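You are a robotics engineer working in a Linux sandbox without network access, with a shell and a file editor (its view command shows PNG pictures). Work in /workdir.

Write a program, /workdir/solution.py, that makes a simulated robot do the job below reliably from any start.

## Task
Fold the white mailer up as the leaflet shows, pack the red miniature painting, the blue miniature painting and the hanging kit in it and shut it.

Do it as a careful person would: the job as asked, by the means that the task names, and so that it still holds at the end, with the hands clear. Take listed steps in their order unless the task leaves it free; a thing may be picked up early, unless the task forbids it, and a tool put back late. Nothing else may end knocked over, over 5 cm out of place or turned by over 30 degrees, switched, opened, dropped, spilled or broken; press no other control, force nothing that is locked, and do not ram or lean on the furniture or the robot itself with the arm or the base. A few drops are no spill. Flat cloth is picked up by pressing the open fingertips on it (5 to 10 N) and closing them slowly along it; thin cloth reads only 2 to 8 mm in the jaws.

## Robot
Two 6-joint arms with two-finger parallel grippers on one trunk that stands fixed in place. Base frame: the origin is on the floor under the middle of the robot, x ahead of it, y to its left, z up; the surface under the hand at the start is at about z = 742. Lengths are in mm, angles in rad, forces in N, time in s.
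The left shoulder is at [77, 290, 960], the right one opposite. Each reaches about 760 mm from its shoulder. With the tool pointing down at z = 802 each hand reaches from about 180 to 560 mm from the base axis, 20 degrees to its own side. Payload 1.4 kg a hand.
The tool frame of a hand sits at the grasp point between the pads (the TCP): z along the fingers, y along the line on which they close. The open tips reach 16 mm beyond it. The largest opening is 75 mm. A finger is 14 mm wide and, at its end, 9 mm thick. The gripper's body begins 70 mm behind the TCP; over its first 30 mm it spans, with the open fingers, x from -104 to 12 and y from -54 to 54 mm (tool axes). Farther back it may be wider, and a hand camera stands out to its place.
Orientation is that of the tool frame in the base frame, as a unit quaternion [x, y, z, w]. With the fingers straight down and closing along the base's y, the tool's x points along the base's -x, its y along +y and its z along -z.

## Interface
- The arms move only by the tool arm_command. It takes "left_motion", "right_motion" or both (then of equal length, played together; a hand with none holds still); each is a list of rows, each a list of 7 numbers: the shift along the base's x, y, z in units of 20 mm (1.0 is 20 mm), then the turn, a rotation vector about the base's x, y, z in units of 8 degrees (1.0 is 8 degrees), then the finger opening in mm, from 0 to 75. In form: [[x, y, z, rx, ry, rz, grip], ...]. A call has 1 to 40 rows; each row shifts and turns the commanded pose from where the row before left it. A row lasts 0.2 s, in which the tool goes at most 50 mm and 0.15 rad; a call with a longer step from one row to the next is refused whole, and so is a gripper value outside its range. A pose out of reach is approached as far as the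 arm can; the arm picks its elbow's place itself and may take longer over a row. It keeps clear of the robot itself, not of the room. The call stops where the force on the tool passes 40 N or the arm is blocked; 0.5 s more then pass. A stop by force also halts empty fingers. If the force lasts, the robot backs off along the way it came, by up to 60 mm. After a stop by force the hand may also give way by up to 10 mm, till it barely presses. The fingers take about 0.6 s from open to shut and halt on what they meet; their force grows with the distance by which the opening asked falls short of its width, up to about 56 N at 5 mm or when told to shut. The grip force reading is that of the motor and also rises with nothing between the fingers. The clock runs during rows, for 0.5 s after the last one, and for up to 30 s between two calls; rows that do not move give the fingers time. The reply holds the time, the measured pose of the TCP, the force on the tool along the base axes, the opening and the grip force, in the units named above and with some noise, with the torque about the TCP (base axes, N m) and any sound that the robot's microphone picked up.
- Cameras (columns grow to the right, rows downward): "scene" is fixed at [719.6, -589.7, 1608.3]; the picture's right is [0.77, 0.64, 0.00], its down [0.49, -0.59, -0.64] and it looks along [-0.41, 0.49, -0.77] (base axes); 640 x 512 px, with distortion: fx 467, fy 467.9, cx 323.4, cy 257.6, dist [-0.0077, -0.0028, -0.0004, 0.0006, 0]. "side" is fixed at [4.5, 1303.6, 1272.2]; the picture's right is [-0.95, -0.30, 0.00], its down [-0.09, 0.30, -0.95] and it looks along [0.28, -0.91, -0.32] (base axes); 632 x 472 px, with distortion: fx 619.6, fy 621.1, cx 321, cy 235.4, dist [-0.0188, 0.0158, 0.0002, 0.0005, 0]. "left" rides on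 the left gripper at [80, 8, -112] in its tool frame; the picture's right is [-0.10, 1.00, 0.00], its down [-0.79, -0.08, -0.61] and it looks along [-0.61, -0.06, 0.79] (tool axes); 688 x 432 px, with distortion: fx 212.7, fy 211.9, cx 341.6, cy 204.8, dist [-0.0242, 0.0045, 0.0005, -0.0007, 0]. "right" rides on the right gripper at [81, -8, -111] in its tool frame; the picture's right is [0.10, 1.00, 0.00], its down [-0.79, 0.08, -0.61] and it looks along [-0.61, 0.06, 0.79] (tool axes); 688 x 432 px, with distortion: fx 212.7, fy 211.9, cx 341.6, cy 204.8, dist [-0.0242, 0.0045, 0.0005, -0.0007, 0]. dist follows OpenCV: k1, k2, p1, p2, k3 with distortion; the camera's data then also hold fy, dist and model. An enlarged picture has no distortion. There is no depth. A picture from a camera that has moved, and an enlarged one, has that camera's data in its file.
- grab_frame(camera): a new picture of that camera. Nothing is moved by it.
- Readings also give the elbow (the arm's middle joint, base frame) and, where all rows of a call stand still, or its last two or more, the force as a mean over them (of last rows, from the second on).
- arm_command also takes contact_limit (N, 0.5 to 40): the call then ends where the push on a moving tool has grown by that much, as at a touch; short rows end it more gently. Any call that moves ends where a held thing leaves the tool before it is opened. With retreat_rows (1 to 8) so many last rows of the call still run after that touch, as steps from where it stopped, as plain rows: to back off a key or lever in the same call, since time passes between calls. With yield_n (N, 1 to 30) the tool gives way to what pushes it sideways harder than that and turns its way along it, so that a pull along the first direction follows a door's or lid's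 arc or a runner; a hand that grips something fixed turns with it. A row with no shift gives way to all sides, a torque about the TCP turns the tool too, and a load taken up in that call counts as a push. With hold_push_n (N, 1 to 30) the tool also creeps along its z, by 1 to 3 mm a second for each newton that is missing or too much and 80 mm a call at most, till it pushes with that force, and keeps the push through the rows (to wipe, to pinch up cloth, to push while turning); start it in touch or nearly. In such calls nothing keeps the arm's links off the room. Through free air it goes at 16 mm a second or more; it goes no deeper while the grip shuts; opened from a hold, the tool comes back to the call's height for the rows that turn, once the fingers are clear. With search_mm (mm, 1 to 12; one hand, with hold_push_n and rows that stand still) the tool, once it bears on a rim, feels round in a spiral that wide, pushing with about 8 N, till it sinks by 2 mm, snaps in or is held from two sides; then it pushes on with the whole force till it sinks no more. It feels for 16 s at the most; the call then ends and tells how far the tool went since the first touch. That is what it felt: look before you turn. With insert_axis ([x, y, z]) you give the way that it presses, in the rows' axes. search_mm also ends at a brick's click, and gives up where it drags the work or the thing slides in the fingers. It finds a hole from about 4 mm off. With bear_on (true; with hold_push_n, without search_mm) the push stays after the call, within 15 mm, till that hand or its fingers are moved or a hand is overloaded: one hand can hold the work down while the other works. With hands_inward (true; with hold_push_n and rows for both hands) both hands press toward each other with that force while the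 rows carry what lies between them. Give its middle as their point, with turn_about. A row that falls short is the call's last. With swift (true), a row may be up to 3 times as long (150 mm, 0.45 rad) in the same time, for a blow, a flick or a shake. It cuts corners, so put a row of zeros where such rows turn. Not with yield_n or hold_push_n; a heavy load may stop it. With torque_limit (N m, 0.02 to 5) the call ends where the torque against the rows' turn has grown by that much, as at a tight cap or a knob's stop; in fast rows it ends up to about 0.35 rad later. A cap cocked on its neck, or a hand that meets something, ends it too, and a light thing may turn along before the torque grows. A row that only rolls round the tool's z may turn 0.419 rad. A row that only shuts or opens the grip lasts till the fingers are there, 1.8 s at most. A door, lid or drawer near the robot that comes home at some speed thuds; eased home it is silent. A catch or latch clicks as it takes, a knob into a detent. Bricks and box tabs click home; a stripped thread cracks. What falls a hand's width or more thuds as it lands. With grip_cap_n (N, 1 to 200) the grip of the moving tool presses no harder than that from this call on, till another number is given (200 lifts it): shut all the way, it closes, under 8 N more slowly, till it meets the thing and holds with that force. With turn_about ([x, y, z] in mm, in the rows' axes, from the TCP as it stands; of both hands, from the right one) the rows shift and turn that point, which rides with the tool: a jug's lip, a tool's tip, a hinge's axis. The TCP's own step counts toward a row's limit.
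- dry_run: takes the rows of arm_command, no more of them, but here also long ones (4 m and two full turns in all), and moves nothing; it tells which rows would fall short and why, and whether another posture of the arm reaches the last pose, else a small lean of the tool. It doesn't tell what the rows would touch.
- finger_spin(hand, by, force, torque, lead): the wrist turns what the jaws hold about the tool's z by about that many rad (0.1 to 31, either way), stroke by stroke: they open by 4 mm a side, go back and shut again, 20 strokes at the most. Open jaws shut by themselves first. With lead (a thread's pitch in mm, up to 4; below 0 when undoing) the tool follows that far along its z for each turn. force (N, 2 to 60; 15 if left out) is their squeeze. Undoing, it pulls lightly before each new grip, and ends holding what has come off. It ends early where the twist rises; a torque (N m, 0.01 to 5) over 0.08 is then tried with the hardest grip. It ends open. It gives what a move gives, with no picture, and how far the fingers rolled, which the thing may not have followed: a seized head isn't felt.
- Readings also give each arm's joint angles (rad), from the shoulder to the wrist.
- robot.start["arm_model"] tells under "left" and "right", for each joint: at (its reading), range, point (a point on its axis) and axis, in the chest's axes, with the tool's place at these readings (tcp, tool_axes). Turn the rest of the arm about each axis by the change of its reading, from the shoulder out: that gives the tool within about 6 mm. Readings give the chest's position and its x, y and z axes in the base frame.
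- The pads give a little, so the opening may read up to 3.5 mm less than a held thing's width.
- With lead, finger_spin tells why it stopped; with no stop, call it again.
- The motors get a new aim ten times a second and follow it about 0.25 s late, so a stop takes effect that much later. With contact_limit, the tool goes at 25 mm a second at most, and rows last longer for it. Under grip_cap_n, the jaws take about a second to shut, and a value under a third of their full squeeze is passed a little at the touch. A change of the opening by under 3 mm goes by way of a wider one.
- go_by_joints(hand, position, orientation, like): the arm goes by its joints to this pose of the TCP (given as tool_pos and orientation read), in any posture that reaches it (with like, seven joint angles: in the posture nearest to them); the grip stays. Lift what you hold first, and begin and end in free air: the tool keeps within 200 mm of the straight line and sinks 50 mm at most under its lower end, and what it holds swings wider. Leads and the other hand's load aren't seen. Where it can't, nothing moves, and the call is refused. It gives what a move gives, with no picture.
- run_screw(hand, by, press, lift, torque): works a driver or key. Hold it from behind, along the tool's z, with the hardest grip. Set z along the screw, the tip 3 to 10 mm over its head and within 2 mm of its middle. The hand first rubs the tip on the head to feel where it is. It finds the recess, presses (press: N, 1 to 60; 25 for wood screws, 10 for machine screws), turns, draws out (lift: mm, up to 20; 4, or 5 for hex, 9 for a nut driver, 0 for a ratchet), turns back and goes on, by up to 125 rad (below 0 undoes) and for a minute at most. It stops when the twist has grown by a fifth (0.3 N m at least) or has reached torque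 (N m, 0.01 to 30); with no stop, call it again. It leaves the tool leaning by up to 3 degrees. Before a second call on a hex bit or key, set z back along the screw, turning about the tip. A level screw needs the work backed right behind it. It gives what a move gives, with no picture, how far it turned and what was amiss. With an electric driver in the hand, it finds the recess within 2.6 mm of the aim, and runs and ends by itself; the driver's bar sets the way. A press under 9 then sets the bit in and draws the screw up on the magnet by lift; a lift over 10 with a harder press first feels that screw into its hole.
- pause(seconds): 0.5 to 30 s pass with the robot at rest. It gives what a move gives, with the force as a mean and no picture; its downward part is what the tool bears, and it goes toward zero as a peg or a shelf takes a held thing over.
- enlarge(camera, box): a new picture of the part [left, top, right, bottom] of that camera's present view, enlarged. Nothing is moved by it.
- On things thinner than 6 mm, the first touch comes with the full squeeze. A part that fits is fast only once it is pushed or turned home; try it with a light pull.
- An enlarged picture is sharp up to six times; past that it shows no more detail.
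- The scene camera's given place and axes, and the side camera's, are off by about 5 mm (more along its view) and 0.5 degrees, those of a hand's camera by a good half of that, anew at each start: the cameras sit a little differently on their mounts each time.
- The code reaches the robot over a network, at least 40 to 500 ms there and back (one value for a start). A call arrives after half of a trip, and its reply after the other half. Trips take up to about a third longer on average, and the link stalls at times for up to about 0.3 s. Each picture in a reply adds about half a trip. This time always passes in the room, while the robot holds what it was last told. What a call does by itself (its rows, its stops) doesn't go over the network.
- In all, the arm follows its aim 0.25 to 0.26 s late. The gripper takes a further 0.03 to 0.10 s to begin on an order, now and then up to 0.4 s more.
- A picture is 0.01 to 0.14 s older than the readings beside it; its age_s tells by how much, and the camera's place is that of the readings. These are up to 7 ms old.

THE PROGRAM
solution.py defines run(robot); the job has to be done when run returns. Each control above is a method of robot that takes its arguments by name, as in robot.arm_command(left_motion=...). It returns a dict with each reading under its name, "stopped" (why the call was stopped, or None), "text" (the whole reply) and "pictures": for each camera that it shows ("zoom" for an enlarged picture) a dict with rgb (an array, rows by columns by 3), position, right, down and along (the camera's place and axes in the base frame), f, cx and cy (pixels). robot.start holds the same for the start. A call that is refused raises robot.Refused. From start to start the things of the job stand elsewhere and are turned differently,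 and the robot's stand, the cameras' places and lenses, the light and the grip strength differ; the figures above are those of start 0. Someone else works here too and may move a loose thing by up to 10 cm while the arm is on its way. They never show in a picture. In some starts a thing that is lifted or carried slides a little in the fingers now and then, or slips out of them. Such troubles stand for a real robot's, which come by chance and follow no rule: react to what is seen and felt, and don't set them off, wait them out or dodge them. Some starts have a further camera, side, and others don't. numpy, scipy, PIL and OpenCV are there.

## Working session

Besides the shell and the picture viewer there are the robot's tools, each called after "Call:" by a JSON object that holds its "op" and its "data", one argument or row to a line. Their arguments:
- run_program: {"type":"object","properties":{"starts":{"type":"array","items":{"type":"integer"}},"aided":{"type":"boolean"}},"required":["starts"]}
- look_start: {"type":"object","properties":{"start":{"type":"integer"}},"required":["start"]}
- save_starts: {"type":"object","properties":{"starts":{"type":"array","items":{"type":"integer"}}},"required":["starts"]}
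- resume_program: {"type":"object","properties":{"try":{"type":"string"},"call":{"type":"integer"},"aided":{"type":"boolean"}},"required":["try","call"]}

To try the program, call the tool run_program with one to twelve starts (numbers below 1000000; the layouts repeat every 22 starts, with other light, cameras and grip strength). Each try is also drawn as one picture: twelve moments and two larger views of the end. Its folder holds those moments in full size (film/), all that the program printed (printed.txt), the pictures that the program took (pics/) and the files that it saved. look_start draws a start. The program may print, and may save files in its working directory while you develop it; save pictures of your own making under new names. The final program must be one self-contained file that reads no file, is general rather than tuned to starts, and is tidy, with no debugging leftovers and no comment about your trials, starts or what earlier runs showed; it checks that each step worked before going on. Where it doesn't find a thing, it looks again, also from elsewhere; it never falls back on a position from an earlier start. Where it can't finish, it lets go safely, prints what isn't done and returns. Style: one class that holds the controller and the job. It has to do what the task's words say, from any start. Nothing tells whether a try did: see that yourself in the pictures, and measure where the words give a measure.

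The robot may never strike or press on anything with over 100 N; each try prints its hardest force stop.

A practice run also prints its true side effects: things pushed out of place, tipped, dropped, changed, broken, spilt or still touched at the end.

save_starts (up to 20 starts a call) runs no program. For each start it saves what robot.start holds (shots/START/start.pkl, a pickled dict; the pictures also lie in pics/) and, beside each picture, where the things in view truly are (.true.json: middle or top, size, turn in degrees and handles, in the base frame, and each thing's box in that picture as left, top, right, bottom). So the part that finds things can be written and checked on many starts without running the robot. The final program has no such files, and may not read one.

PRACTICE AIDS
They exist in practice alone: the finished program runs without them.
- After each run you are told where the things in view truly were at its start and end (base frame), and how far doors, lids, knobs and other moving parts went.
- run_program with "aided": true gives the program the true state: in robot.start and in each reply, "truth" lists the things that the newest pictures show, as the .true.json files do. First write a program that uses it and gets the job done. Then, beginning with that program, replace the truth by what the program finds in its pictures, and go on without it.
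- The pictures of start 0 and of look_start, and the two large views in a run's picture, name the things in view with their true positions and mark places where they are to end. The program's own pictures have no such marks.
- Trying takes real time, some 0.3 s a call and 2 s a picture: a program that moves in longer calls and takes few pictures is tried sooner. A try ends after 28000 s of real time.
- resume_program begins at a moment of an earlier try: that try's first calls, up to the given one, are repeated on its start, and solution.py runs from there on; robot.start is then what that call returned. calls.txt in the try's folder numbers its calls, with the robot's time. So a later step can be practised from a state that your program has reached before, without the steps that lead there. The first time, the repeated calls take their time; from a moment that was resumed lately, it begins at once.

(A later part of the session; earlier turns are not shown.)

```bash
cd /workdir; cat src/e_fold.py
```

```text
    # ------------------------------------------------------------ folding

    @staticmethod
    def sided(hand, x, y, heading=0.0):
        """A frame on the table, written for the right hand and mirrored for the left."""
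        return flat(SIGN[hand] * x, y, SIGN[hand] * heading)

    def press(self, hand, goal, frame, push, opening=None, across=0.0):
        """Comes down on a pose from just above it, then builds up a downward push without sliding."""
        self.move({hand: (up(12) @ goal, opening)}, frame, settle=2)
        self.move({hand: [up(-6) @ goal] * 3}, frame, step=7)
        self.move({hand: Stop(goal, None, (0, 0, -push), across)}, frame, step=8)

    def standing(self, hand, point, lean, pitch, roll):
        """The pose at which shut fingertips stand on a point of the mailer's upper face."""
        x, y, _ = carry(self.box, (*point, 0))
        goal = self.aim(hand, (SIGN[hand] * x, y, CARD), lean, pitch, roll)
        return up(np.abs(goal[2, :2]) @ (6, PAD)) @ goal

    def pinning(self, hand, goal):
        """A place above a standing pose, and the stop that presses there as hard as the soft wrist allows."""
        joints = self.motor_joints(hand, goal)[0]
        sag = norm((self.order_pose(hand, joints + self.wind_up(hand, joints, (0, 0, -15), 0, 0)) - goal)[:3, 3]) / 15
        return up(50) @ goal @ up(-35), Stop(goal, None, (0, 0, -min(24, 115 / sag)))

    def card(self, bend, names=PANELS):
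        """Panels at the given angles as a hull."""
        poses, parts = self.panel_poses({**self.bend, **bend}), {}
        for name in names:
            rim = self.rim(name, 8)[0]
            rings = [rim.mean(0) + share * (rim[::skip] - rim.mean(0)) for share, skip in ((1, 1), (.7, 2), (.35, 4))]
            parts[name] = carry(self.box @ poses[name], np.concatenate(rings)), CARD / 2
        return parts

    @staticmethod
    def on_side(outer, rolled, along, off):
        """(x, z) of a point on the right side's inner wall, `off` from its outer face."""
        whole = outer + rolled
        return (np.array([93.5, CARD / 2]) + polar(73, outer) + polar(6.5, outer + rolled / 2)
                + polar(along, whole) + polar(off, whole - 90))

    def finger(self, hand, place, push, lean, pitch, roll):
        """A stop with the inner edge of the shut fingertips at (x, z), pushing with a force in that plane."""
        across = -PAD * np.sign(np.cos(np.radians(roll)))
        return Stop(self.aim(hand, (place[0], 0, place[1]), lean, pitch, roll, across), 0,
                    (SIGN[hand] * push[0], 0, push[1]), across)

    def behind(self, hand, angle, normal, axial, *stance):
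        """A stop with the fingers behind the edge of a wall whose crease is the frame's y axis."""
        place = polar(WALL, angle) + polar(CARD / 2, angle - 90) + (0, CARD / 2) - polar(18, max(90, angle))
        return self.finger(hand, place, polar(normal, angle + 90) - polar(axial, angle), *stance)

    def on_front(self, hand, lean, pitch, roll, radius=42, tilt=0, push=(0, 0)):
        """A stop with the front wall between the jaws and the floor tilted up about its back crease."""
        x, z = polar(113, tilt) + polar(radius, 90 - lean)
        goal = flat(0, 56.5, -90 * SIGN[hand]) @ self.aim(hand, (x, 0, z), lean, pitch, roll)
        return Stop(goal, None, (0, -push[0], push[1]))

    def behind_back(self, angle, lean, normal, axial):
        """A stop with the left fingertips behind the back wall, just below the lid's crease."""
        stop = self.finger('left', polar(62, angle) + polar(CARD / 2, angle - 90) + (0, CARD / 2),
                           polar(normal, angle + 90) - polar(axial, angle), lean, 10, 0)
        frame = flat(0, 56.5, -90)
        return stop._replace(pose=frame @ stop.pose, push=frame[:3, :3] @ stop.push)

    def lifting(self, hand, side, *stance):
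        """The moves that flick the front wall up by friction on its edge, and those that then bend it over."""
        def at(x, z, lean=-3, push=(0, 0)):
            return self.finger(hand, (x, z), push, lean, *stance)

        def placed(along, stops):
            frame = self.box @ flat(side * along, -56.5, -90 * SIGN[hand])
            return [stop._replace(pose=frame @ stop.pose, push=frame[:3, :3] @ stop.push) for stop in stops]

        flick = placed(-26, [at(81, 60), at(81, 8), at(81, -4), at(73, -1, -3, (-8.5, -4)), at(73, -1, -3, (-6.5, -4)),
                             at(73, 10, -3, (-6.5, 0))]
                       + [at(*polar(WALL, angle), lean, polar(normal, angle + 90) - polar(6, angle))
                          for angle, normal, lean in ((25, 1.7, 0), (52, 2.7, 5))] + [at(66, 38, 5), at(85, 25, 8)])
        stroke = placed(60, [at(85, 60, 8), at(85, 25, 8), at(82, 8, 8)] + [self.behind(hand, *stop, *stance) for stop in (
            (22, 0, 3, 8), (45, 2.4, 3, 10), (70, 3.4, 1, 12), (95, 5, 1, 15), (108, 6, 2, 15), (85, 2, 0, 15),
            (50, 0, 0, 12))] + [at(60, 110, 8)])
        return flick, stroke

    def plan_front(self):
        """Ways to lift the front wall, best first: the hand that does it, its moves, and where the other stands."""
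        swept = [self.card({'front': angle}, ('front', 'left front ear', 'right front ear')) for angle in (60, 90, 120)]
        lifts, plans = [], []
        for hand, pitch, roll, side in itertools.product(HANDS, (-8, -20, 5, 20), (0, 180), (1, -1)):
            flick, stroke = self.lifting(hand, side, pitch, roll)
            keys = [flick[1], flick[7], stroke[2], stroke[7]]
            room = min(30, *(self.margin(hand, stop.pose) for stop in keys)) - abs(pitch + 5) / 5
            lifts.append((room, hand, side, flick, stroke))
        for room, hand, side, flick, stroke in sorted(lifts, key=lambda lift: -lift[0])[:8]:
            lifters = [self.hull(hand, self.wound(hand, stop), 0) for stop in (flick[4], flick[7], stroke[7])]
            for lean, pitch, roll in itertools.product((55, 40, 20), (0, 25, -20), (0, 45)):
                goal = self.standing(OTHER[hand], (-42 * side, 22), lean, pitch, roll)
                above, pin = self.pinning(OTHER[hand], goal)
                holders = [self.hull(OTHER[hand], place, 0) for place in (goal, self.wound(OTHER[hand], pin))]
                if all(lifters) and all(holders):
                    gaps = [(self.gap(holder, lifter) - 45) / 2 for lifter in lifters for holder in holders]
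                    gaps += [2 * self.gap(holders[0], card) for card in swept] + [self.trunk_gap(holders[1]) - 10]
                    gaps += [self.margin(OTHER[hand], place) for place in (goal, above)]
                    plans.append((min(room, *gaps) - pin.push[2], hand, flick, stroke, above, pin))
        return sorted(plans, key=lambda plan: -plan[0])

    def raise_front(self):
        """Lifts the front wall off the table and creases it, so that the mailer can be held by it."""
        for room, hand, flick, stroke, above, pin in self.plan_front():
            holder = OTHER[hand]
            if self.can_do((holder, self.way(holder, above) + [pin.pose, pin]),
                           (hand, self.way(hand, flick[0]) + flick[1:] + stroke)):
                break
            self.note('refused', room, hand)
        else:
            raise Failure('the front wall is out of reach')
        self.note('plan', room, hand, pin.push)
        self.travel({holder: (above, 0)})
        self.press(holder, pin.pose, np.eye(4), -pin.push[2])
        if self.bend['front'] < 12:
            self.travel({hand: flick[0]})
            self.move({hand: flick[1]}, settle=1)
            for first, last, step in ((2, 3, 5), (3, 5, 12), (5, 8, 6), (8, 10, 15)):
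                self.move({hand: flick[first:last]}, step=step)
            self.note('flicked')
        else:
            self.travel({hand: stroke[0]})
        self.move({hand: stroke[1:3]}, step=20)
        self.move({hand: stroke[3:8]}, step=12)
        self.note('stroked')
        self.move({hand: stroke[8:]}, step=20)
        self.move({holder: [pin.pose, up(12) @ pin.pose, above]})
        self.rest()
        self.bend['front'] = 55

    def route(self, goal):
        """Poses of the mailer on its way to a goal: it first slides there, then turns."""
        start = unflat(self.box)
        count, turn = int(norm(goal[:2] - start[:2]) / 40) + 1, wrap(goal[2] - start[2])
        slide = np.linspace(start, (*goal[:2], start[2]), count + 1)
        return [flat(*place) for place in np.r_[slide, np.linspace(slide[-1], slide[-1] + (0, 0, turn),
                                                                   int(abs(turn) / 6) + 2)[1:]]]

    def pinch_front(self, hand, pitch, roll):
        lean = np.clip(88 - self.bend['front'], 0, 30)
        self.travel({hand: (self.on_front(hand, lean, pitch, roll, 115).pose, 55)}, self.box)
        self.move({hand: self.on_front(hand, lean, pitch, roll)}, self.box, settle=1)
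        return 1 < self.jaws(hand, 0) < 6

    def pull(self, hand, pitch, roll, route, lean):
        """Takes the mailer along a route by its front wall, lifted a little."""
        grip = self.on_front(hand, lean, pitch, roll).pose
        self.move({hand: [up(8) @ place @ grip for place in route + route[-1:]] + [route[-1] @ grip]}, step=25, turn=.1)
        self.box = route[-1]

    def release_front(self, hand, pitch, roll, lean):
        self.jaws(hand, 45)
        self.move({hand: self.on_front(hand, lean, pitch, roll, 115)}, self.box)

    def drag(self, goal, last, hands=HANDS[::-1]):
        """Brings the mailer to a goal in as many grips as it takes, and keeps the last grip."""
        for _ in range(5):
            route, lean = self.route(np.array(goal, float)), np.clip(88 - self.bend['front'], 0, 20)

            def length(stance):
                return len(list(itertools.takewhile(lambda place: min(
                    self.margin(stance[0], place @ self.on_front(stance[0], lean, *stance[1:], radius).pose, 45)
                    for radius in (42, 115)) > 8, route)))

            stances = [last] + list(itertools.product(hands, (0, 15, -15, 30), (180, 0)))
            stance = last if length(last) == len(route) else max(stances, key=length)
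            self.note('drag', stance, length(stance), len(route))
            self.travel({OTHER[stance[0]]: self.aim(OTHER[stance[0]], (420, 300, 230), 0, 0, 20)})
            if self.pinch_front(*stance):
                self.pull(*stance, route[:length(stance)], lean)
                if stance == last and length(last) == len(route):
                    return
            self.release_front(*stance, lean)
            self.rest()
            self.look()
        raise Failure('the mailer could not be turned')

    def fold_back(self):
        """The right hand holds the front wall throughout; the lid points to the left."""
        crease = self.box @ flat(0, 56.5, -90)

        def tilted(tilt, lean, normal=0):
            return self.on_front('right', lean, 30, 0, 42, tilt, polar(normal, tilt + 90))

        def left(x, z, lean, pitch=0):
            return self.aim('left', (x, 0, z), lean, pitch, 0, PAD)

        self.travel({'left': (left(60, 80, 48), 0)}, crease)
        self.press('left', left(32, 4, 52), crease, 15)
        self.move({'right': [tilted(30, 0, 1.5), tilted(60, -5, 2.5), tilted(85, -12, 4), tilted(100, -16, 4.5)]},
                  self.box, step=15, turn=.08)
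        self.note('rolled')
        self.move({'right': [tilted(80, -8, 2), tilted(50, 0)]}, self.box, step=20, turn=.1)
        self.move({'left': [left(32, 8, 52), left(130, 45, 52), left(270, 60, 58, 10), left(280, 20, 58, 10)]},
                  crease, step=40)
        self.move({'right': [tilted(25, 0), tilted(0, 0), tilted(0, -5, -4)]}, self.box, step=20, turn=.1)
        self.note('down')
        self.move({'left': left(110, 20, 60, 10)}, crease, step=40)
        for *stop, lean, against in ((45, 60, 0, 0, -5, 0), (70, 58, 2, 1.5, -5, 1), (92, 50, 5, 3, -3, 3),
                                     (115, 40, 6, 3, 20, 2), (140, 30, 7, 2, 48, 0), (168, 25, 10, 0, 55, 0)):
            self.move({'left': self.behind_back(*stop),
                       'right': self.on_front('right', lean, 30, 0, push=(-against, -5))}, self.box, step=15, turn=.08)
        self.note('over')
        self.call('pause', seconds=30)
        self.move({'left': [self.behind_back(*stop) for stop in ((140, 30, 3, 0), (110, 42, 1, 0), (80, 50, 0, 0))]
                   + [flat(0, 56.5, -90) @ left(45, 20, 50, 10)]}, self.box)
        self.note('back set')

    def fold_front(self):
        """The left fingertips stand on the table behind the back wall, so that the mailer cannot slide."""
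        self.press('left', self.aim('left', (16, 0, 0), 50, 10, 0, PAD), self.box @ flat(0, 56.5, -90), 12)
        self.move({'right': [self.on_front('right', lean, 30, 0, push=(0, -push))
                             for lean, push in ((20, 3), (-22, 6), (10, 2))]}, self.box, step=15, turn=.1)
        self.release_front('right', 30, 0, 10)
        self.note('free')
        crease = self.box @ flat(25, -56.5, -90)
        self.move({'right': [(self.aim('right', (75, 0, z), 5, 15), 0) for z in (95, 40)]}, crease)
        for stop in ((60, 0, 0, 5), (78, 2.5, 2, 3), (97, 5, 3.5, 5), (120, 6, 3, 12), (145, 7, 2, 18), (168, 8.5, 1, 20)):
            self.move({'right': self.behind('right', *stop, 15, 0)}, crease, step=12, turn=.08)
        self.note('over')
        self.call('pause', seconds=30)
        self.move({'right': [self.behind('right', *stop, 15, 0) for stop in ((140, 3, 0, 18), (110, 1, 0, 12), (80, 0, 0, 5))]
                   + [self.aim('right', (30, 0, 120), 5, 15)]}, crease)
        self.note('front set')
        self.move({'left': [self.box @ flat(0, 56.5, -90) @ self.aim('left', (x, 0, z), 50, 10, 0, PAD)
                            for x, z in ((16, 0), (30, 15), (120, 80))]})
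        self.rest()

    def touch(self, hand, point, normal, push, lean, pitch=0.0, roll=0.0, opening=0.0, finger=0):
        """A stop with fingertips on a face with this normal, pushing into it; written for the right hand.

        It is both fingertips, shut, or one of them (finger 1: the outer or far one, -1: the other).
        """
        axes, across = self.aim('right', (0, 0, 0), lean, pitch, roll)[:3, :2], finger * (opening + PAD) / 2
        middle = point + axes @ (np.clip(3 * normal @ axes, -1, 1) * (6, PAD / 2 if finger else PAD))
        return Stop(self.aim(hand, middle, lean, pitch, roll, across), opening, -push * normal * (SIGN[hand], 1, 1), across)

    def on_panel(self, hand, name, bend, x, y, off, push, *stance):
        """A stop on a panel's outer face, at a point of the flat blank; written for the right hand."""
        bend = {**self.bend, **{key.replace(hand, 'right'): self.bend[key] for key in PANELS if hand in key}, **bend}
        motion = self.panel_poses(bend)[name]
        return self.touch(hand, carry(motion, (x, y, -CARD / 2 - off)), -motion[:3, 2], push, *stance)

    def on_wall(self, hand, angle):
        """The pose for holding the front wall, leaning at this angle, near the hand's own end of it."""
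        return self.box @ pose(spin('x', 90 - angle), (0, -56.5, CARD / 2)) @ self.aim(hand, (50, 0, 50), 42, 0, 90)

    def grab_front(self, hand):
        """Takes hold of the front wall, stands it upright and presses the mailer to the table by it."""
        goal = self.on_wall(hand, self.bend['front'])
        self.travel({hand: (up(60) @ goal, 60)})
        self.move({hand: goal}, settle=2)
        self.jaws(hand, 0)
        self.move({hand: [Stop(self.on_wall(hand, angle), None, (0, 0, -8)) for angle in (self.bend['front'], 87)]}, step=8)
        self.bend['front'] = 87

    def let_go(self, hand):
        goal = self.on_wall(hand, 87)
        self.move({hand: [goal, (goal, 50), (goal, 50), (goal, 50), up(70) @ goal]})

    def fold_back_ear(self, hand):
        """Swings the ear round by pushing low on it and a little upward, so that its wall hardly gives."""
        steps = ((self.bend[f'{hand} back ear'], 12, 54, 0, 5), (10, 14, 52, 12, 0), (30, 20, 51, 26, -18),
                 (60, 23, 39, 40, -22), (90, 23, 35, 45, -21), (120, 22, 16, 46, -4), (145, 20, 11, 45, 2), (160, 20, 12, 45, 0))

        def at(step, off=0, force=1):
            angle, height, *stance = steps[step]
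            stop = self.on_panel(hand, 'right back ear', {'right back ear': angle}, 131, 56.5 + height, off,
                                 force * (0.8 + angle / 75), *stance)
            return stop._replace(push=stop.push + (0, 0, force * np.interp(angle, (0, 30, 90, 140), (0, 1, 1, 0))))

        first = at(0, 13, 0).pose
        self.travel({hand: (up(25) @ first @ up(-80), 0)}, self.box)
        self.move({hand: first}, self.box, settle=1)
        self.move({hand: [at(step) for step in range(len(steps))]}, self.box, step=12, turn=.1)
        self.note('back ear over')
        self.call('pause', seconds=3)
        self.move({hand: [at(6, 0, .5), at(5, 0, 0), at(4, 6, 0), at(4, 14, 0).pose @ up(-90)]}, self.box, step=15)
        self.note('back ear set')

    def fold_front_ear(self, hand):
        """Swings the ear round with the far finger of the open jaws, then squeezes it against its wall."""
        def at(angle, force, off=0, height=35):
            x, y = (90, -56.5) + polar(40, angle) + polar(CARD / 2 + off, angle - 90)
            push = polar(force, angle + 90)
            across = 37.5 + PAD * (1 + np.cos(np.radians(angle))) / 2
            goal = self.aim(hand, (x, y, height), 45, 0, 90, across, -6 * np.sin(np.radians(angle)))
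            return Stop(goal, 75, (SIGN[hand] * push[0], push[1], 0), across)

        start = self.bend[f'{hand} front ear']
        self.travel({hand: at(start, 0, 18, 110)}, self.box)
        self.move({hand: at(start, 0, 18)}, self.box, settle=1)
        self.move({hand: [at(*stop) for stop in ((start, 0), (35, 1.4), (70, 2.2), (100, 2.6), (130, 3))]}, self.box, step=12)
        self.move({hand: [(self.aim(hand, (x, -55, 35), 45, 0, 90), opening)
                          for x, opening in ((58, 60), (55, 40), (55, 20))]}, self.box, step=8)
        self.jaws(hand, 0, 15)
        self.note('front ear over')
        self.move({hand: [(self.aim(hand, (55, -55, z), 45, 0, 90), 75) for z in (35, 35, 35, 35, 110)]
                   + [self.aim(hand, (200, -30, 120), 45, 0, 45)]}, self.box, grip_cap_n=200)
        self.note('front ear set')

    def nudge_back(self, hand):
        """Draws the back wall upright by its lid's wing."""
        def at(angle, off=0, push=0, x=122):
            return self.on_panel(hand, 'right wing', {'back': angle}, x, 196, off, push, 50, 8, 0)

        start = self.bend['back']
        self.travel({hand: at(start, 25, 0, 185)}, self.box)
        self.move({hand: [at(start, 25), at(start), at(82, 0, .4), at(89, 0, .6)]}, self.box, step=15)
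        self.move({hand: [at(80)]}, self.box, step=5)
        self.move({hand: [at(80, 5), at(80, 5, 0, 190)]}, self.box, step=20)
        self.note('nudged')

    def roll_side(self, hand):
        """Scoops the side strip up while the other hand tips the mailer, and rolls it over the ears."""
        def on(outer, rolled, along, lean, opening=0, force=0, drag=0):
            across, whole = -opening / 2 - np.interp(rolled, (70, 110), (PAD, 0)), outer + rolled
            (x, z), push = self.on_side(outer, rolled, along, CARD / 2), polar(force, whole + 90) + polar(drag, whole)
            return Stop(self.aim(hand, (x, -8, z), lean, 22, 0, across), opening, (SIGN[hand] * push[0], 0, push[1]), across)

        edge, grip = self.box @ self.sided(hand, -93.5, 0), self.on_wall(OTHER[hand], 87)
        self.travel({hand: on(18, 0, 110, 50)}, self.box)
        self.move({OTHER[hand]: [grip, up(1) @ edge @ pose(spin('y', -10 * SIGN[hand]), (0, 0, 0)) @ inv(edge) @ grip]},
                  turn=.06)
        self.move({hand: [on(7, 0, 95, 55), on(9, 0, 42, 55)]}, self.box, step=20)
        self.move({OTHER[hand]: [grip, Stop(grip, None, (0, 0, -8))]}, turn=.06, step=10)
        self.note('down')
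        self.move({hand: [on(*stop) for stop in ((22, 0, 40, 52, 0, 1.8), (38, 0, 36, 45, 0, 1, -.5), (58, 0, 30, 35, 20, 1.4, -1),
                                                 (76, 0, 26, 28, 45, 1.8, -1), (88, 0, 24, 22, 55, 2))]}, self.box, step=12, turn=.08)
        self.note('up')
        for stop in ((90, 15, 24, 22, 55, 7, -3), (90, 32, 23, 20, 55, 12, -3), (90, 55, 24, 13, 55, 9, 0), (90, 80, 24, 5, 55, 8, 2),
                     (90, 100, 24, 2, 55, 8, 3), (90, 118, 28, 0, 55, 9, 3), (90, 137, 33, 0, 52, 8, 3), (90, 157, 36, 0, 38, 5, 2)):
            self.move({hand: on(*stop)}, self.box, step=10, turn=.08)
            if stop[1] == 100:
                self.call('pause', seconds=25)
            self.note(f'side {stop[1]}')

    def lock_side(self, hand):
        """Squeezes the rolled wall until its tabs are over their slots, then strokes them down till they click."""
        def at(z):
            return self.aim(hand, (92, -12, z), -6, 23)

        clicks = self.clicks
        self.move({hand: (at(38), 38)}, self.box, step=6)
        for force in (12, 15, 10, 17):
            self.move({hand: [(at(20), 34)]}, self.box, step=6)
            self.jaws(hand, 0, force)
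            self.note('squeezed')
            if self.clicks == clicks:
                self.move({hand: [Stop(at(16), None, (0, 0, -2 * force))] * 3}, self.box, step=5)
                self.note('stroked')
                self.move({hand: [at(15), (at(15), 24), at(15), at(15)]}, self.box, step=8)
            if self.clicks > clicks:
                break
        self.move({hand: [(at(17), 40), at(17), at(17), at(100)]}, self.box, grip_cap_n=200)
        return self.clicks > clicks

    def seat_side(self, hand):
        goal = self.aim(hand, (87, -12, 78), 0, 23)
        self.move({hand: [(up(20) @ goal, 0)] * 4 + [goal]}, self.box, step=10)
        self.move({hand: [Stop(goal, None, (0, 0, -30))] * 5}, self.box, step=10)
        self.note('seating')
        self.move({hand: [goal, up(25) @ goal]}, self.box, step=15)
        self.note('seated')

    def fold_end(self, hand):
        """Folds the ears and the double wall at one end, while the other hand holds the front wall."""
        self.grab_front(OTHER[hand])
        self.note('grabbed')
        self.fold_back_ear(hand)
        self.fold_front_ear(hand)
        if hand == 'right':
            self.bend['back'] = 70
            self.nudge_back(hand)
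        self.mark(f'{hand} ears')
        self.roll_side(hand)
        self.mark(f'{hand} rolled')
        self.note('locked', self.lock_side(hand))
        self.seat_side(hand)
        self.let_go(OTHER[hand])
        self.rest()
```

```bash
cd /workdir; cat src/c_eye.py src/d_cal.py
```

```text
    # ------------------------------------------------------------ pictures

    def picture(self, camera):
        view = dict(self.call('grab_frame', camera=camera)['pictures'][camera], camera=camera)
        turn = Rotation.from_matrix(np.array([view['right'], view['down'], view['along']]).T).as_matrix()
        view['pose'] = inv(ROOM) @ pose(turn, view['position'])
        if camera in HANDS:
            view['joints'], view['mount'] = self.read_joints(camera), inv(self.read_pose(camera)) @ view['pose']
            view['pose'] = self.camera_pose(view, self.errors[camera])
        view['colour'] = view['rgb'].astype(np.float32)
        return view

    def camera_pose(self, view, errors):
        mount = view['mount'] @ pose(rot(np.radians(errors[18:21])), errors[21:24])
        return self.true_pose(view['camera'], view['joints'], errors) @ mount

    @staticmethod
    def project(view, points, camera=None):
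        """Pixels of points; those behind the lens or far out of its field land far off the picture."""
        camera = view['pose'] if camera is None else camera
        local = (np.asarray(points, float) - camera[:3, 3]) @ camera[:3, :3]
        depth = np.maximum(local[..., 2], 1e-3)
        x, y = np.clip(local[..., 0] / depth, -50, 50), np.clip(local[..., 1] / depth, -50, 50)
        k1, k2, p1, p2, k3 = view.get('dist', (0, 0, 0, 0, 0))
        r2 = np.minimum(x * x + y * y, 5)
        gain = 1 + r2 * (k1 + r2 * (k2 + r2 * k3))
        x, y = x * gain + 2 * p1 * x * y + p2 * (r2 + 2 * x * x), y * gain + p1 * (r2 + 2 * y * y) + 2 * p2 * x * y
        return np.stack([view['f'] * x + view['cx'], view.get('fy', view['f']) * y + view['cy']], -1)

    @staticmethod
    def sample(view, pixels):
        """Colours at pixels; black off the picture."""
        where = [pixels[..., 1], pixels[..., 0]]
        return np.stack([map_coordinates(view['colour'][..., band], where, order=1) for band in range(3)], -1)

    @staticmethod
    def warmth(colour):
        return (colour[..., 0] - colour[..., 2]) / (colour.sum(-1) + 10)

    def is_wood(self, colour):
        return (self.warmth(colour) > 0.095) & (colour[..., 0] > 45)

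    def is_card(self, colour):
        return (np.abs(self.warmth(colour)) < 0.085) & (colour[..., 2] > 85)

    # ------------------------------------------------------------ the mailer's shape

    @staticmethod
    def panel_poses(bend):
        """For each panel, the motion that takes it from the flat blank's middle plane to its place."""
        poses = {}
        for name, (parent, point, axis, _) in PANELS.items():
            turn, point = rot(np.radians(bend[name]) * np.r_[axis, 0.]), np.r_[point, 0.]
            above = poses[parent] if parent else pose(np.eye(3), (0, 0, CARD / 2))
            poses[name] = above @ pose(turn, point - turn @ point)
        return poses

    @staticmethod
    def rim(name, spacing):
        """Points along a panel's outline, and the outline's direction at each."""
        outline = np.array(PANELS[name][3], float)
        points, directions = [], []
        for start, end in zip(outline, np.roll(outline, -1, 0)):
            length = norm(end - start)
            count = max(1, int(length / spacing)) if length > 5 else 0
            points += [np.r_[start + (end - start) * (index + .5) / count, 0] for index in range(count)]
            directions += [np.r_[end - start, 0] / length] * count
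        return np.array(points), np.array(directions)

    def silhouette(self, view, box, bend, camera=None):
        """Where the mailer's outline shows in a view: panel, point on it, pixel and outward direction."""
        poses = {name: box @ motion for name, motion in self.panel_poses(bend).items()}
        eye = (view['pose'] if camera is None else camera)[:3, 3]
        size = np.array(view['rgb'].shape[1::-1])
        cover, found = np.zeros(size[::-1], np.uint8), []
        for name, motion in poses.items():
            points, directions = self.rim(name, 4)
            pixels = self.project(view, carry(motion, points), camera)
            along = self.project(view, carry(motion, points + directions), camera) - pixels
            outward = np.c_[-along[:, 1], along[:, 0]] / (norm(along, axis=1)[:, None] + 1e-9)
            outward *= np.sign(carry(inv(motion), eye)[2])
            rise = self.project(view, carry(motion, points + (0, 0, 1)), camera) - pixels
            points[:, 2] = np.sign((rise * outward).sum(1)) * CARD / 2
            pixels = self.project(view, carry(motion, points), camera)
            cv2.fillPoly(cover, [np.round(pixels).astype(np.int32)], 1)
            found.append((np.full(len(points), name, object), points, pixels, outward))
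        names, points, pixels, outward = map(np.concatenate, zip(*found))
        keep = ((pixels > 6) & (pixels < size - 7)).all(1)
        for distance in (3, 5):
            beyond = np.clip(np.round(pixels + distance * outward).astype(int), 0, size - 1)
            keep &= cover[beyond[:, 1], beyond[:, 0]] == 0
        return names[keep], points[keep], pixels[keep], outward[keep]

    def edges(self, view, pixels, outward, reach):
        """Seeks the step from card to table along each direction; tells where it was found and how far off."""
        offsets = np.arange(-reach - 4, reach + 4.01, 0.5)
        colour = self.sample(view, pixels[:, None] + offsets[None, :, None] * outward[:, None])
        step = colour[:, 6:-10, 2] - colour[:, 10:-6, 2]
        fitting = (self.warmth(colour[:, 2:-14]) < 0.08) & self.is_wood(colour[:, 16:])
        score = np.where(fitting, step / (1 + (offsets[8:-8] / reach) ** 2), 0)
        rows, best = np.arange(len(pixels)), score.argmax(1)
        found = (score[rows, best] > 14) & (best > 0) & (best < score.shape[1] - 1)
        best = np.clip(best, 1, score.shape[1] - 2)
        before, peak, after = (step[rows, best + index] for index in (-1, 0, 1))
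        fine = np.clip((before - after) / (2 * (before - 2 * peak + after) - 1e-6), -1, 1)
        return found, offsets[8:-8][best] + fine / 2

    def search_blank(self, views):
        """The flat blank's rough pose, and how well it matches (0 to 1)."""
        cell = 5
        xs, ys = np.arange(-700, 701, cell), np.arange(50, 901, cell)
        grid = np.stack(np.meshgrid(xs, ys, [CARD]), -1)[:, :, 0]
        colours = [self.sample(view, self.project(view, grid)) for view in views]
        votes = sum(self.is_card(colour).astype(float) - self.is_wood(colour) for colour in colours)
        votes = np.clip(votes, -1, 1)
        matches = []
        for heading in range(-180, 180, 4):
            shape = np.zeros((141, 141), np.uint8)
            for *_, outline in PANELS.values():
                corners = np.array(outline) @ spin('z', heading)[:2, :2].T / cell + 70
                cv2.fillPoly(shape, [np.round(corners).astype(np.int32)], 1)
            border = cv2.dilate(shape, np.ones((13, 13))) - shape
            score = fftconvolve(votes, (shape / shape.sum() - border / border.sum())[::-1, ::-1], 'same') / 2
            row, column = np.unravel_index(score.argmax(), score.shape)
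            matches.append((score[row, column], xs[column], ys[row], heading))
        score, *place = max(matches)
        return flat(*place), score

    def fit_camera(self, view):
        """The camera's pose in the frame of the flat blank, with a weight matrix; None if the fit is poor."""
        camera = inv(self.box) @ view['pose']
        for reach in (28, 16, 8, 4, 3):
            names, points, pixels, outward = self.silhouette(view, np.eye(4), self.bend, camera)
            found, offsets = self.edges(view, pixels, outward, reach)
            found &= ~np.isin(names, LID_PANELS)
            if found.sum() < 60:
                return None
            points, outward = points[found] + (0, 0, CARD / 2), outward[found]
            seen = pixels[found] + offsets[found, None] * outward

            def misses(change):
                moved = camera @ pose(rot(change[:3] / 200), change[3:])
                return ((self.project(view, points, moved) - seen) * outward).sum(1)

            change, left, weight = refine(misses, np.zeros(6), 5, reach / 6)
            camera = camera @ pose(rot(change[:3] / 200), change[3:])
        if np.median(np.abs(left)) > 0.4:
            return None
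        spread = inv(weight) + np.diag([.3, .3, .3, .4, .4, .4]) ** 2
        return camera, inv(np.linalg.cholesky(spread))

    def fit_errors(self, sightings):
        """Fits the errors of both arms and the blank's pose to the camera poses that the blank revealed."""
        expected = np.repeat([1.5, .6, .7, 4, .3, 2.5], [6, 6, 3, 3, 3, 3])

        def misses(guess):
            errors, box = dict(zip(HANDS, guess[3:].reshape(2, 24))), flat(*guess[:3])
            parts = [errors[hand] / expected for hand in HANDS]
            for view, camera, weight in sightings:
                gap = inv(box @ camera) @ self.camera_pose(view, errors[view['camera']])
                parts.append(weight @ np.r_[200 * unrot(gap), gap[:3, 3]])
            return np.concatenate(parts)

        guess = refine(misses, np.r_[unflat(self.box), self.errors['left'], self.errors['right']], 1, 1e3)[0]
        guess, left, _ = refine(misses, guess, 3, 3)
        self.box, self.errors = flat(*guess[:3]), dict(zip(HANDS, guess[3:].reshape(2, 24)))
        return norm(left[48:].reshape(-1, 6), axis=1)


    # ------------------------------------------------------------ finding the goods

    def spot(self, view, name, base=0.0):
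        """One of the goods as a view shows it, lying at a height: its pose and the fit's miss; None if unseen."""
        hue, saturation, value = np.moveaxis(cv2.cvtColor(view['rgb'], cv2.COLOR_RGB2HSV_FULL).astype(float), -1, 0)
        size, (middle, spread, vivid) = GOODS[name]
        mask = (np.abs(wrap(hue * 360 / 256 - middle)) < spread) & (saturation > vivid) & (value > 35)
        mask = cv2.morphologyEx(mask.astype(np.uint8), cv2.MORPH_CLOSE, np.ones((3, 3)))
        mask = cv2.morphologyEx(mask, cv2.MORPH_OPEN, np.ones((3, 3)))
        corners = np.array(list(itertools.product((-.5, .5), (-.5, .5), (0, 1)))) * size + (0, 0, base)
        directions, fits = polar(1, np.arange(0, 360, 10)), []
        for patch in sorted(cv2.findContours(mask, cv2.RETR_EXTERNAL, cv2.CHAIN_APPROX_SIMPLE)[0], key=cv2.contourArea)[-4:]:
            pixels = patch[:, 0].astype(float)
            ray = np.r_[((pixels.min(0) + pixels.max(0)) / 2 - (view['cx'], view['cy'])) / view['f'], 1]
            depth = (base + 8 - view['pose'][2, 3]) / (view['pose'][2, :3] @ ray)
            x, y, _ = carry(view['pose'], ray * depth)
            if depth < 0 or abs(x) > 640 or not 150 < y < 720 or cv2.contourArea(patch) * (depth / view['f']) ** 2 < 700:
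                continue
            extent = (pixels @ directions).max(0) + 0.5

            def misses(guess):
                return (self.project(view, carry(flat(*guess), corners)) @ directions).max(0) - extent

            for heading in (0, 45, 90, 135):
                place, left, _ = refine(misses, (x, y, heading), 8, 1.5)
                fits.append((np.abs(left).mean() * depth / view['f'], *place))
        if not fits or min(fits)[0] > 12:
            return None
        return flat(*min(fits)[1:]), min(fits)[0]
    # ------------------------------------------------------------ getting ready

    def rest_pose(self, hand):
        return self.aim(hand, (290, 330, 205), 0, 0, 20)

    def rest(self):
        self.travel({hand: (self.rest_pose(hand), 75) for hand in HANDS})

    def calibrate(self):
        """Finds the flat blank, then learns the errors of arms and cameras by viewing it from many sides."""
        for hand in HANDS:
            self.anchor(hand)
        self.move({hand: (self.rest_pose(hand), 75) for hand in HANDS})
        views = [self.picture(camera) for camera in (*HANDS, 'scene')]
        self.box, match = self.search_blank(views)
        if match < 0.4:
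            raise Failure('the flat mailer is not to be seen')
        stands = [((170, 400, 150), 0, 0, 90), ((100, 410, 110), 35, 10, 90), ((130, 460, 120), 10, 30, 45),
                  ((240, 380, 110), -25, 15, 20), ((130, 340, 100), 10, 0, -30), ((90, 330, 90), 45, 0, 0),
                  ((150, 280, 120), 5, -28, 85), ((130, 330, 150), 0, -12, 30)]
        sightings, views = [], views[:2]
        for count, stand in enumerate([None] + stands):
            if stand:
                self.move({hand: self.aim(hand, *stand) for hand in HANDS})
                for hand in HANDS:
                    wanted = self.motor_joints(hand, self.aim(hand, *stand))[0]
                    self.droop[hand] += np.clip(wanted - self.read_joints(hand), -.015, .015) / count
                views = [self.picture(hand) for hand in HANDS]
            fits = [(view, self.fit_camera(view)) for view in views]
            sightings += [(view, *fit) for view, fit in fits if fit]
            if sightings:
                left = self.fit_errors(sightings)
        self.note('calibrated', len(sightings), left, *map(np.degrees,self.droop.values()), unflat(self.box))

    def note(self, *words):
        pass

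    mark = sync = note
```

```bash
cd /workdir; cat src/e_goods.py src/f_lid.py src/g_job.py
```

```text
    # ------------------------------------------------------------ handling the goods

    def grasp(self, hand, turn, lean):
        """The tool's pose in the frame of one of the goods, with the jaws across its short side."""
        return flat(0, 0, turn) @ self.aim(hand, (0, 0, 3 + lean / 12), lean, 0, 90)

    def best_grasp(self, hand, places, leans):
        """The grasp that leaves the arm most room at these places; of equal ones, that with the first lean."""
        grasps = [self.grasp(hand, turn, lean) for lean in leans for turn in (0, 180)]
        return max(grasps, key=lambda grasp: min(15, *(self.margin(hand, up(height) @ place @ grasp, 75)
                                                       for place in places for height in (0, 90))))

    def seek(self, names):
        """Finds goods on the table, from more and more viewpoints."""
        missing = list(names)
        for stand in (None, ((400, 380, 230), -10, 0, 0), ((200, 380, 230), 10, 15, 45), ((420, 330, 200), 0, -15, 90)):
            if stand:
                self.travel({hand: (self.aim(hand, *stand), 75) for hand in HANDS})
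            views = [self.picture(camera) for camera in (*HANDS, 'scene')]
            for name in missing[:]:
                fits = [fit for fit in (self.spot(view, name) for view in views) if fit and fit[1] < 6]
                if fits:
                    self.goods[name] = min(fits, key=lambda fit: fit[1])[0]
                    missing.remove(name)
            if not missing:
                return
        raise Failure(f'the {missing[0]} is not to be seen')

    def pick(self, name, leans):
        """Picks up one of the goods; tells which hand has it, and the tool's pose in its frame."""
        for _ in range(6):
            place = self.goods[name]
            hand = 'left' if place[0, 3] < self.box[0, 3] else 'right'
            grasp = self.best_grasp(hand, [place], leans)
            self.travel({hand: (up(90) @ place @ grasp, 75)})
            fit = self.spot(self.picture(hand), name)
            if not fit or fit[1] > 4:
                self.travel({hand: self.rest_pose(hand)})
                self.seek([name])
                continue
            x, y, turn = unflat(inv(place) @ fit[0])
            self.goods[name] = place @ flat(x, y, wrap(turn, 180))
            self.note('spotted', name, unflat(fit[0]), fit[1])
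            goal = self.goods[name] @ grasp
            if np.hypot(x, y) > 25 or abs(wrap(turn, 180)) > 25:
                continue
            self.move({hand: up(30) @ goal}, settle=1)
            self.move({hand: goal}, step=12)
            self.jaws(hand, 0, 25)
            self.move({hand: up(20) @ goal}, step=12)
            if self.holds(hand, name):
                return hand, grasp
            self.move({hand: [goal, (goal, 75), (goal, 75), (goal, 75), up(95) @ goal]}, step=15)
        raise Failure(f'the {name} could not be picked up')

    def holds(self, hand, name):
        return abs(self.reading[f'{hand}_width'] + 1.5 - GOODS[name][0][1]) < 5

    def parking(self, hand, name, grasp):
        """The tool's pose for laying one of the goods on a free part of the table, well to the side."""
        others = np.array([place[:2, 3] for other, place in self.goods.items() if other != name])
        card = np.concatenate([points[:, :2] for points, _ in self.card({}).values()])
        choices = []
        for spot in itertools.product((-400, -460, -520, -580) if hand == 'left' else (535, 580), range(320, 521, 50)):
            free = min(15, norm(others - spot, axis=1).min() - 105, norm(card - spot, axis=1).min() - 80)
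            for turn in (0, 180):
                goal = up(1) @ flat(*spot, turn - SIGN[hand] * 70) @ grasp
                choices.append((min(free, self.margin(hand, goal, 75), self.margin(hand, up(90) @ goal, 75)), goal))
        return max(choices, key=lambda choice: choice[0])[1]

    def clear_table(self):
        """Puts aside those goods that lie where the mailer is going to be turned and folded."""
        for _ in range(7):
            self.seek(GOODS)
            near = [name for name, place in self.goods.items() if -340 < place[0, 3] < 500]
            if not near:
                return
            hand, grasp = self.pick(near[0], (0, 12, -12))
            goal = self.parking(hand, near[0], grasp)
            self.move({hand: up(30) @ self.where(hand)})
            self.travel({hand: up(50) @ goal})
            self.move({hand: goal}, step=15)
            self.jaws(hand, 75)
            self.move({hand: up(90) @ goal})
            self.travel({hand: self.rest_pose(hand)})
        raise Failure('the table could not be cleared for folding')

    def pack(self, name, layer):
        """Lays one of the goods on the pile in the middle of the mailer."""
        hand, grasp = self.pick(name, (18, 12, 24))
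        goal = max((pose(spin('x', 7) @ spin('z', turn), (SIGN[hand] * 4, 11, 3)) @ grasp for turn in (0, 180)),
                   key=lambda goal: SIGN[hand] * goal[0, 0])
        self.travel({hand: pose(np.eye(3), (SIGN[hand] * 230, -10, 25)) @ goal}, self.box)
        self.move({hand: [pose(np.eye(3), (SIGN[hand] * x, y, 92)) @ goal for x, y in ((180, -10), (0, 0))]}, self.box, settle=1)
        self.note('above')
        goal = up(CARD + 16 * layer) @ goal
        self.move({hand: [up(10) @ goal, up(-2) @ goal]}, self.box, step=12)
        self.note('laid')
        self.jaws(hand, self.reading[f'{hand}_width'] + 9)
        self.move({hand: [up(92 - 16 * layer) @ goal]}, self.box, step=20)
        self.move({hand: [pose(np.eye(3), (SIGN[hand] * 200, -10, 100 - 16 * layer)) @ goal]}, self.box, step=40)
        self.note('packed')


    # ------------------------------------------------------------ shutting

    def astride(self, hand, name, bend, x, y, lean):
        """The pose with an upright panel between the jaws and the fingertips at a point of the flat blank."""
        motion = self.panel_poses({**self.bend, **bend})[name]
        return motion @ pose(spin('x', -90), (0, y, 0)) @ self.aim(hand, (x, 0, 0), lean, 0, 90)

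    def crease_wing(self, hand):
        """Breaks the wing's crease by turning it in the jaws."""
        def at(angle, back=0):
            return self.astride(hand, f'{hand} wing', {f'{hand} wing': angle}, 112, 186, 55) @ up(-back)

        self.travel({hand: (at(0, 75), 60)}, self.box)
        self.move({hand: at(0)}, self.box, settle=1)
        self.jaws(hand, 0, 20)
        self.move({hand: [at(25), at(52), at(52), at(24)]}, self.box, turn=.1)
        self.move({hand: [(at(24), 60), at(24), at(24), at(24, 75)]}, self.box, grip_cap_n=200)
        self.bend[f'{hand} wing'] = 20
        self.note('wing creased')

    def fold_wing(self, hand):
        """Swings the wing round with the near finger of the open jaws, then squeezes it against the lid."""
        def at(angle, force, off=0, x=131):
            return self.on_panel(hand, 'right wing', {'right wing': angle}, x, 186, off, force, 58, 0, 90, 75, -1)

        def around(x, y, opening):
            return flat(0, y) @ self.astride(hand, 'lid', {}, x, 186, 58), opening

        if self.bend[f'{hand} wing'] < 12:
            self.crease_wing(hand)
        start = self.bend[f'{hand} wing']
        self.travel({hand: at(start, 0, 18, 190)}, self.box)
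        self.move({hand: at(start, 0, 18)}, self.box, settle=1)
        self.move({hand: [at(start, 0)] + [at(*stop) for stop in ((45, 1.8), (75, 2.7), (105, 3.4), (135, 4))
                                           if stop[0] > start]}, self.box, step=12)
        self.note('wing swept')
        self.move({hand: [around(46, 0, opening) for opening in (60, 40, 20)]}, self.box, step=8)
        width = self.jaws(hand, 0, 15)
        self.call('pause', seconds=4)
        self.note('wing over')
        self.move({hand: [around(46, 0, 75)] * 4 + [around(46, -25, 75), around(80, -25, 75), around(170, -25, 75)]},
                  self.box, grip_cap_n=200)
        self.note('wing set')

    def crease_flap(self, hand):
        """Breaks the flap's crease by turning it in the jaws."""
        def at(angle, back=0, lid=0):
            return self.astride(hand, 'flap', {'flap': angle, 'lid': lid}, 48, 268, 42) @ up(-back)

        self.travel({hand: (at(0, 70), 60)}, self.box)
        self.move({hand: at(0)}, self.box, settle=1)
        self.jaws(hand, 0, 20)
        self.move({hand: [at(angle, 0, lid) for angle, lid in ((20, 0), (40, -3), (65, -6), (91, -10))]}, self.box, turn=.1)
        self.note('flap over')
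        self.call('pause', seconds=30)
        self.note('flap over')
        self.move({hand: [at(52), (at(52), 60), at(52), at(52), at(52, 70)]}, self.box, grip_cap_n=200)
        self.note('flap set')

    def corner(self, lid, flap, near, far, gaps=(0, 0), forces=(0, 0), lean=45, x=5):
        """A stop with the left jaws astride the flap's crease: one fingertip on the flap, the other on the lid."""
        poses = self.panel_poses({**self.bend, 'back': 90, 'lid': lid, 'flap': flap})
        first, second = (carry(poses[name], (0, 240.5 + along, -CARD / 2 - gap))
                         for name, along, gap in zip(('flap', 'lid'), (near, -far), gaps))
        chord, push = second - first, forces[0] * poses['flap'][:3, 2] + forces[1] * poses['lid'][:3, 2]
        frame = pose(spin('x', np.degrees(np.arctan2(chord[2], chord[1]))), (first + second) / 2)
        opening = min(75, norm(chord))
        goal = frame @ self.aim('left', (x, (opening - norm(chord)) / 2, 0), lean, 0, 90, 0, 6)
        return Stop(goal, opening, push, opening / 2 * (forces[1] - forces[0]) / (sum(forces) + 0.01))

    def shut(self):
        """The left jaws take the lid and its flap down by their corner; the right fingers back the mailer."""
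        def on_flap(lid, flap, along, force, lean, pitch, opening, off=0, x=5):
            return self.on_panel('left', 'flap', {'back': 90, 'lid': lid, 'flap': flap}, x, 240.5 + along, off, force,
                                 lean, pitch, 90, opening, -1)

        def on_lid(lid, force, pitch, opening, y=200):
            return self.on_panel('left', 'lid', {'back': 90, 'lid': lid}, 5, y, 0, force, 35, pitch, 90, opening, 1)

        def backing(x, off):
            return self.touch('right', np.array([x, 58 + off, 22]), np.array([0, 1, 0]), 0, 58, -10)

        self.travel({'right': backing(130, 20), 'left': on_flap(-6, 50, 46, 0, 48, -3, 75, 20, 110)}, self.box)
        self.move({'right': backing(10, 14), 'left': on_flap(-6, 50, 46, 0, 48, -3, 75, 20)}, self.box)
        self.move({'right': backing(10, 2)}, self.box, step=6, settle=1)
        self.note('backed')
        for stop in ((-6, 53, 46, 0, 48, -3, 75), (1, 63, 46, 1.4, 48, -3, 75), (6, 76, 46, 2.6, 48, -3, 75),
                     (6, 90, 45, 3.8, 46, -3, 75), (3, 104, 44, 4.6, 45, -3, 75)):
            self.move({'left': on_flap(*stop)}, self.box, step=10, turn=.08)
            self.note(f'lid {stop[0]}')
        for stop in ((5, 120, 50, 32, (0, 5), (5.5, 0)), (22, 128, 49, 38, (0, 0), (6, 4.5)), (38, 128, 47, 43, (0, 0), (6, 4)), (52, 128, 43, 45, (0, 0), (6, 4.5)),
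                     (64, 126, 37, 45, (0, 0), (6, 5))):
            self.move({'left': self.corner(*stop)}, self.box, step=10, turn=.08)
            self.note(f'lid {stop[0]}')
        for stop in ((69, 4, 20, 60), (79, 4, 8, 75), (91, 10, 4, 75)):
            self.move({'left': on_lid(*stop)}, self.box, step=10, turn=.08)
            self.note(f'lid {stop[0]}')
        self.call('pause', seconds=5)
        self.move({'right': [backing(10, 15), backing(130, 25)],
                   'left': [on_lid(91, 0, 4, 75), up(60) @ on_lid(91, 0, 4, 75).pose]}, self.box, step=15)
        self.note('shut')

    def slide(self, hand, goal):
        """Takes the mailer, held by its front wall, to another place."""
        self.move({hand: [up(2) @ self.on_wall(hand, 87)]})
        self.box = goal
        self.move({hand: [up(2) @ self.on_wall(hand, 87)] * 2 + [Stop(self.on_wall(hand, 87), None, (0, 0, -8))]}, step=15)

    # ------------------------------------------------------------ the job

    def steps(self):
        def ready():
            self.calibrate()
            self.sync()
            self.rest()
            self.look()
            self.clear_table()

        def front():
            self.raise_front()
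            self.look()

        def station():
            self.drag((150, 420, 90), ('right', 30, 0))

        def walls():
            self.fold_back()
            self.fold_front()
            self.look()

        def standard():
            self.drag((0, 388, 0), ('right', 0, 180), ['right'])
            self.release_front('right', 0, 180, 0)
            self.rest()
            self.look()

        def right_end():
            self.fold_end('right')
            self.look()

        def left_end():
            self.fold_end('left')
            self.look()

        def packed():
            self.seek(GOODS)
            for layer, name in enumerate(GOODS):
                self.pack(name, layer)
                self.rest()
            self.look()

        def right_wing():
            self.grab_front('left')
            self.slide('left', flat(0, 350))
            self.fold_wing('right')
            self.let_go('left')
            self.rest()
            self.look()

        def creased():
            self.grab_front('right')
            self.fold_wing('left')
            self.crease_flap('left')
            self.let_go('right')
            self.rest()
            self.look()

        def shut():
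            self.shut()
            self.rest()
            self.look()

        return [ready, front, station, walls, standard, right_end, left_end, packed, right_wing, creased, shut]
```

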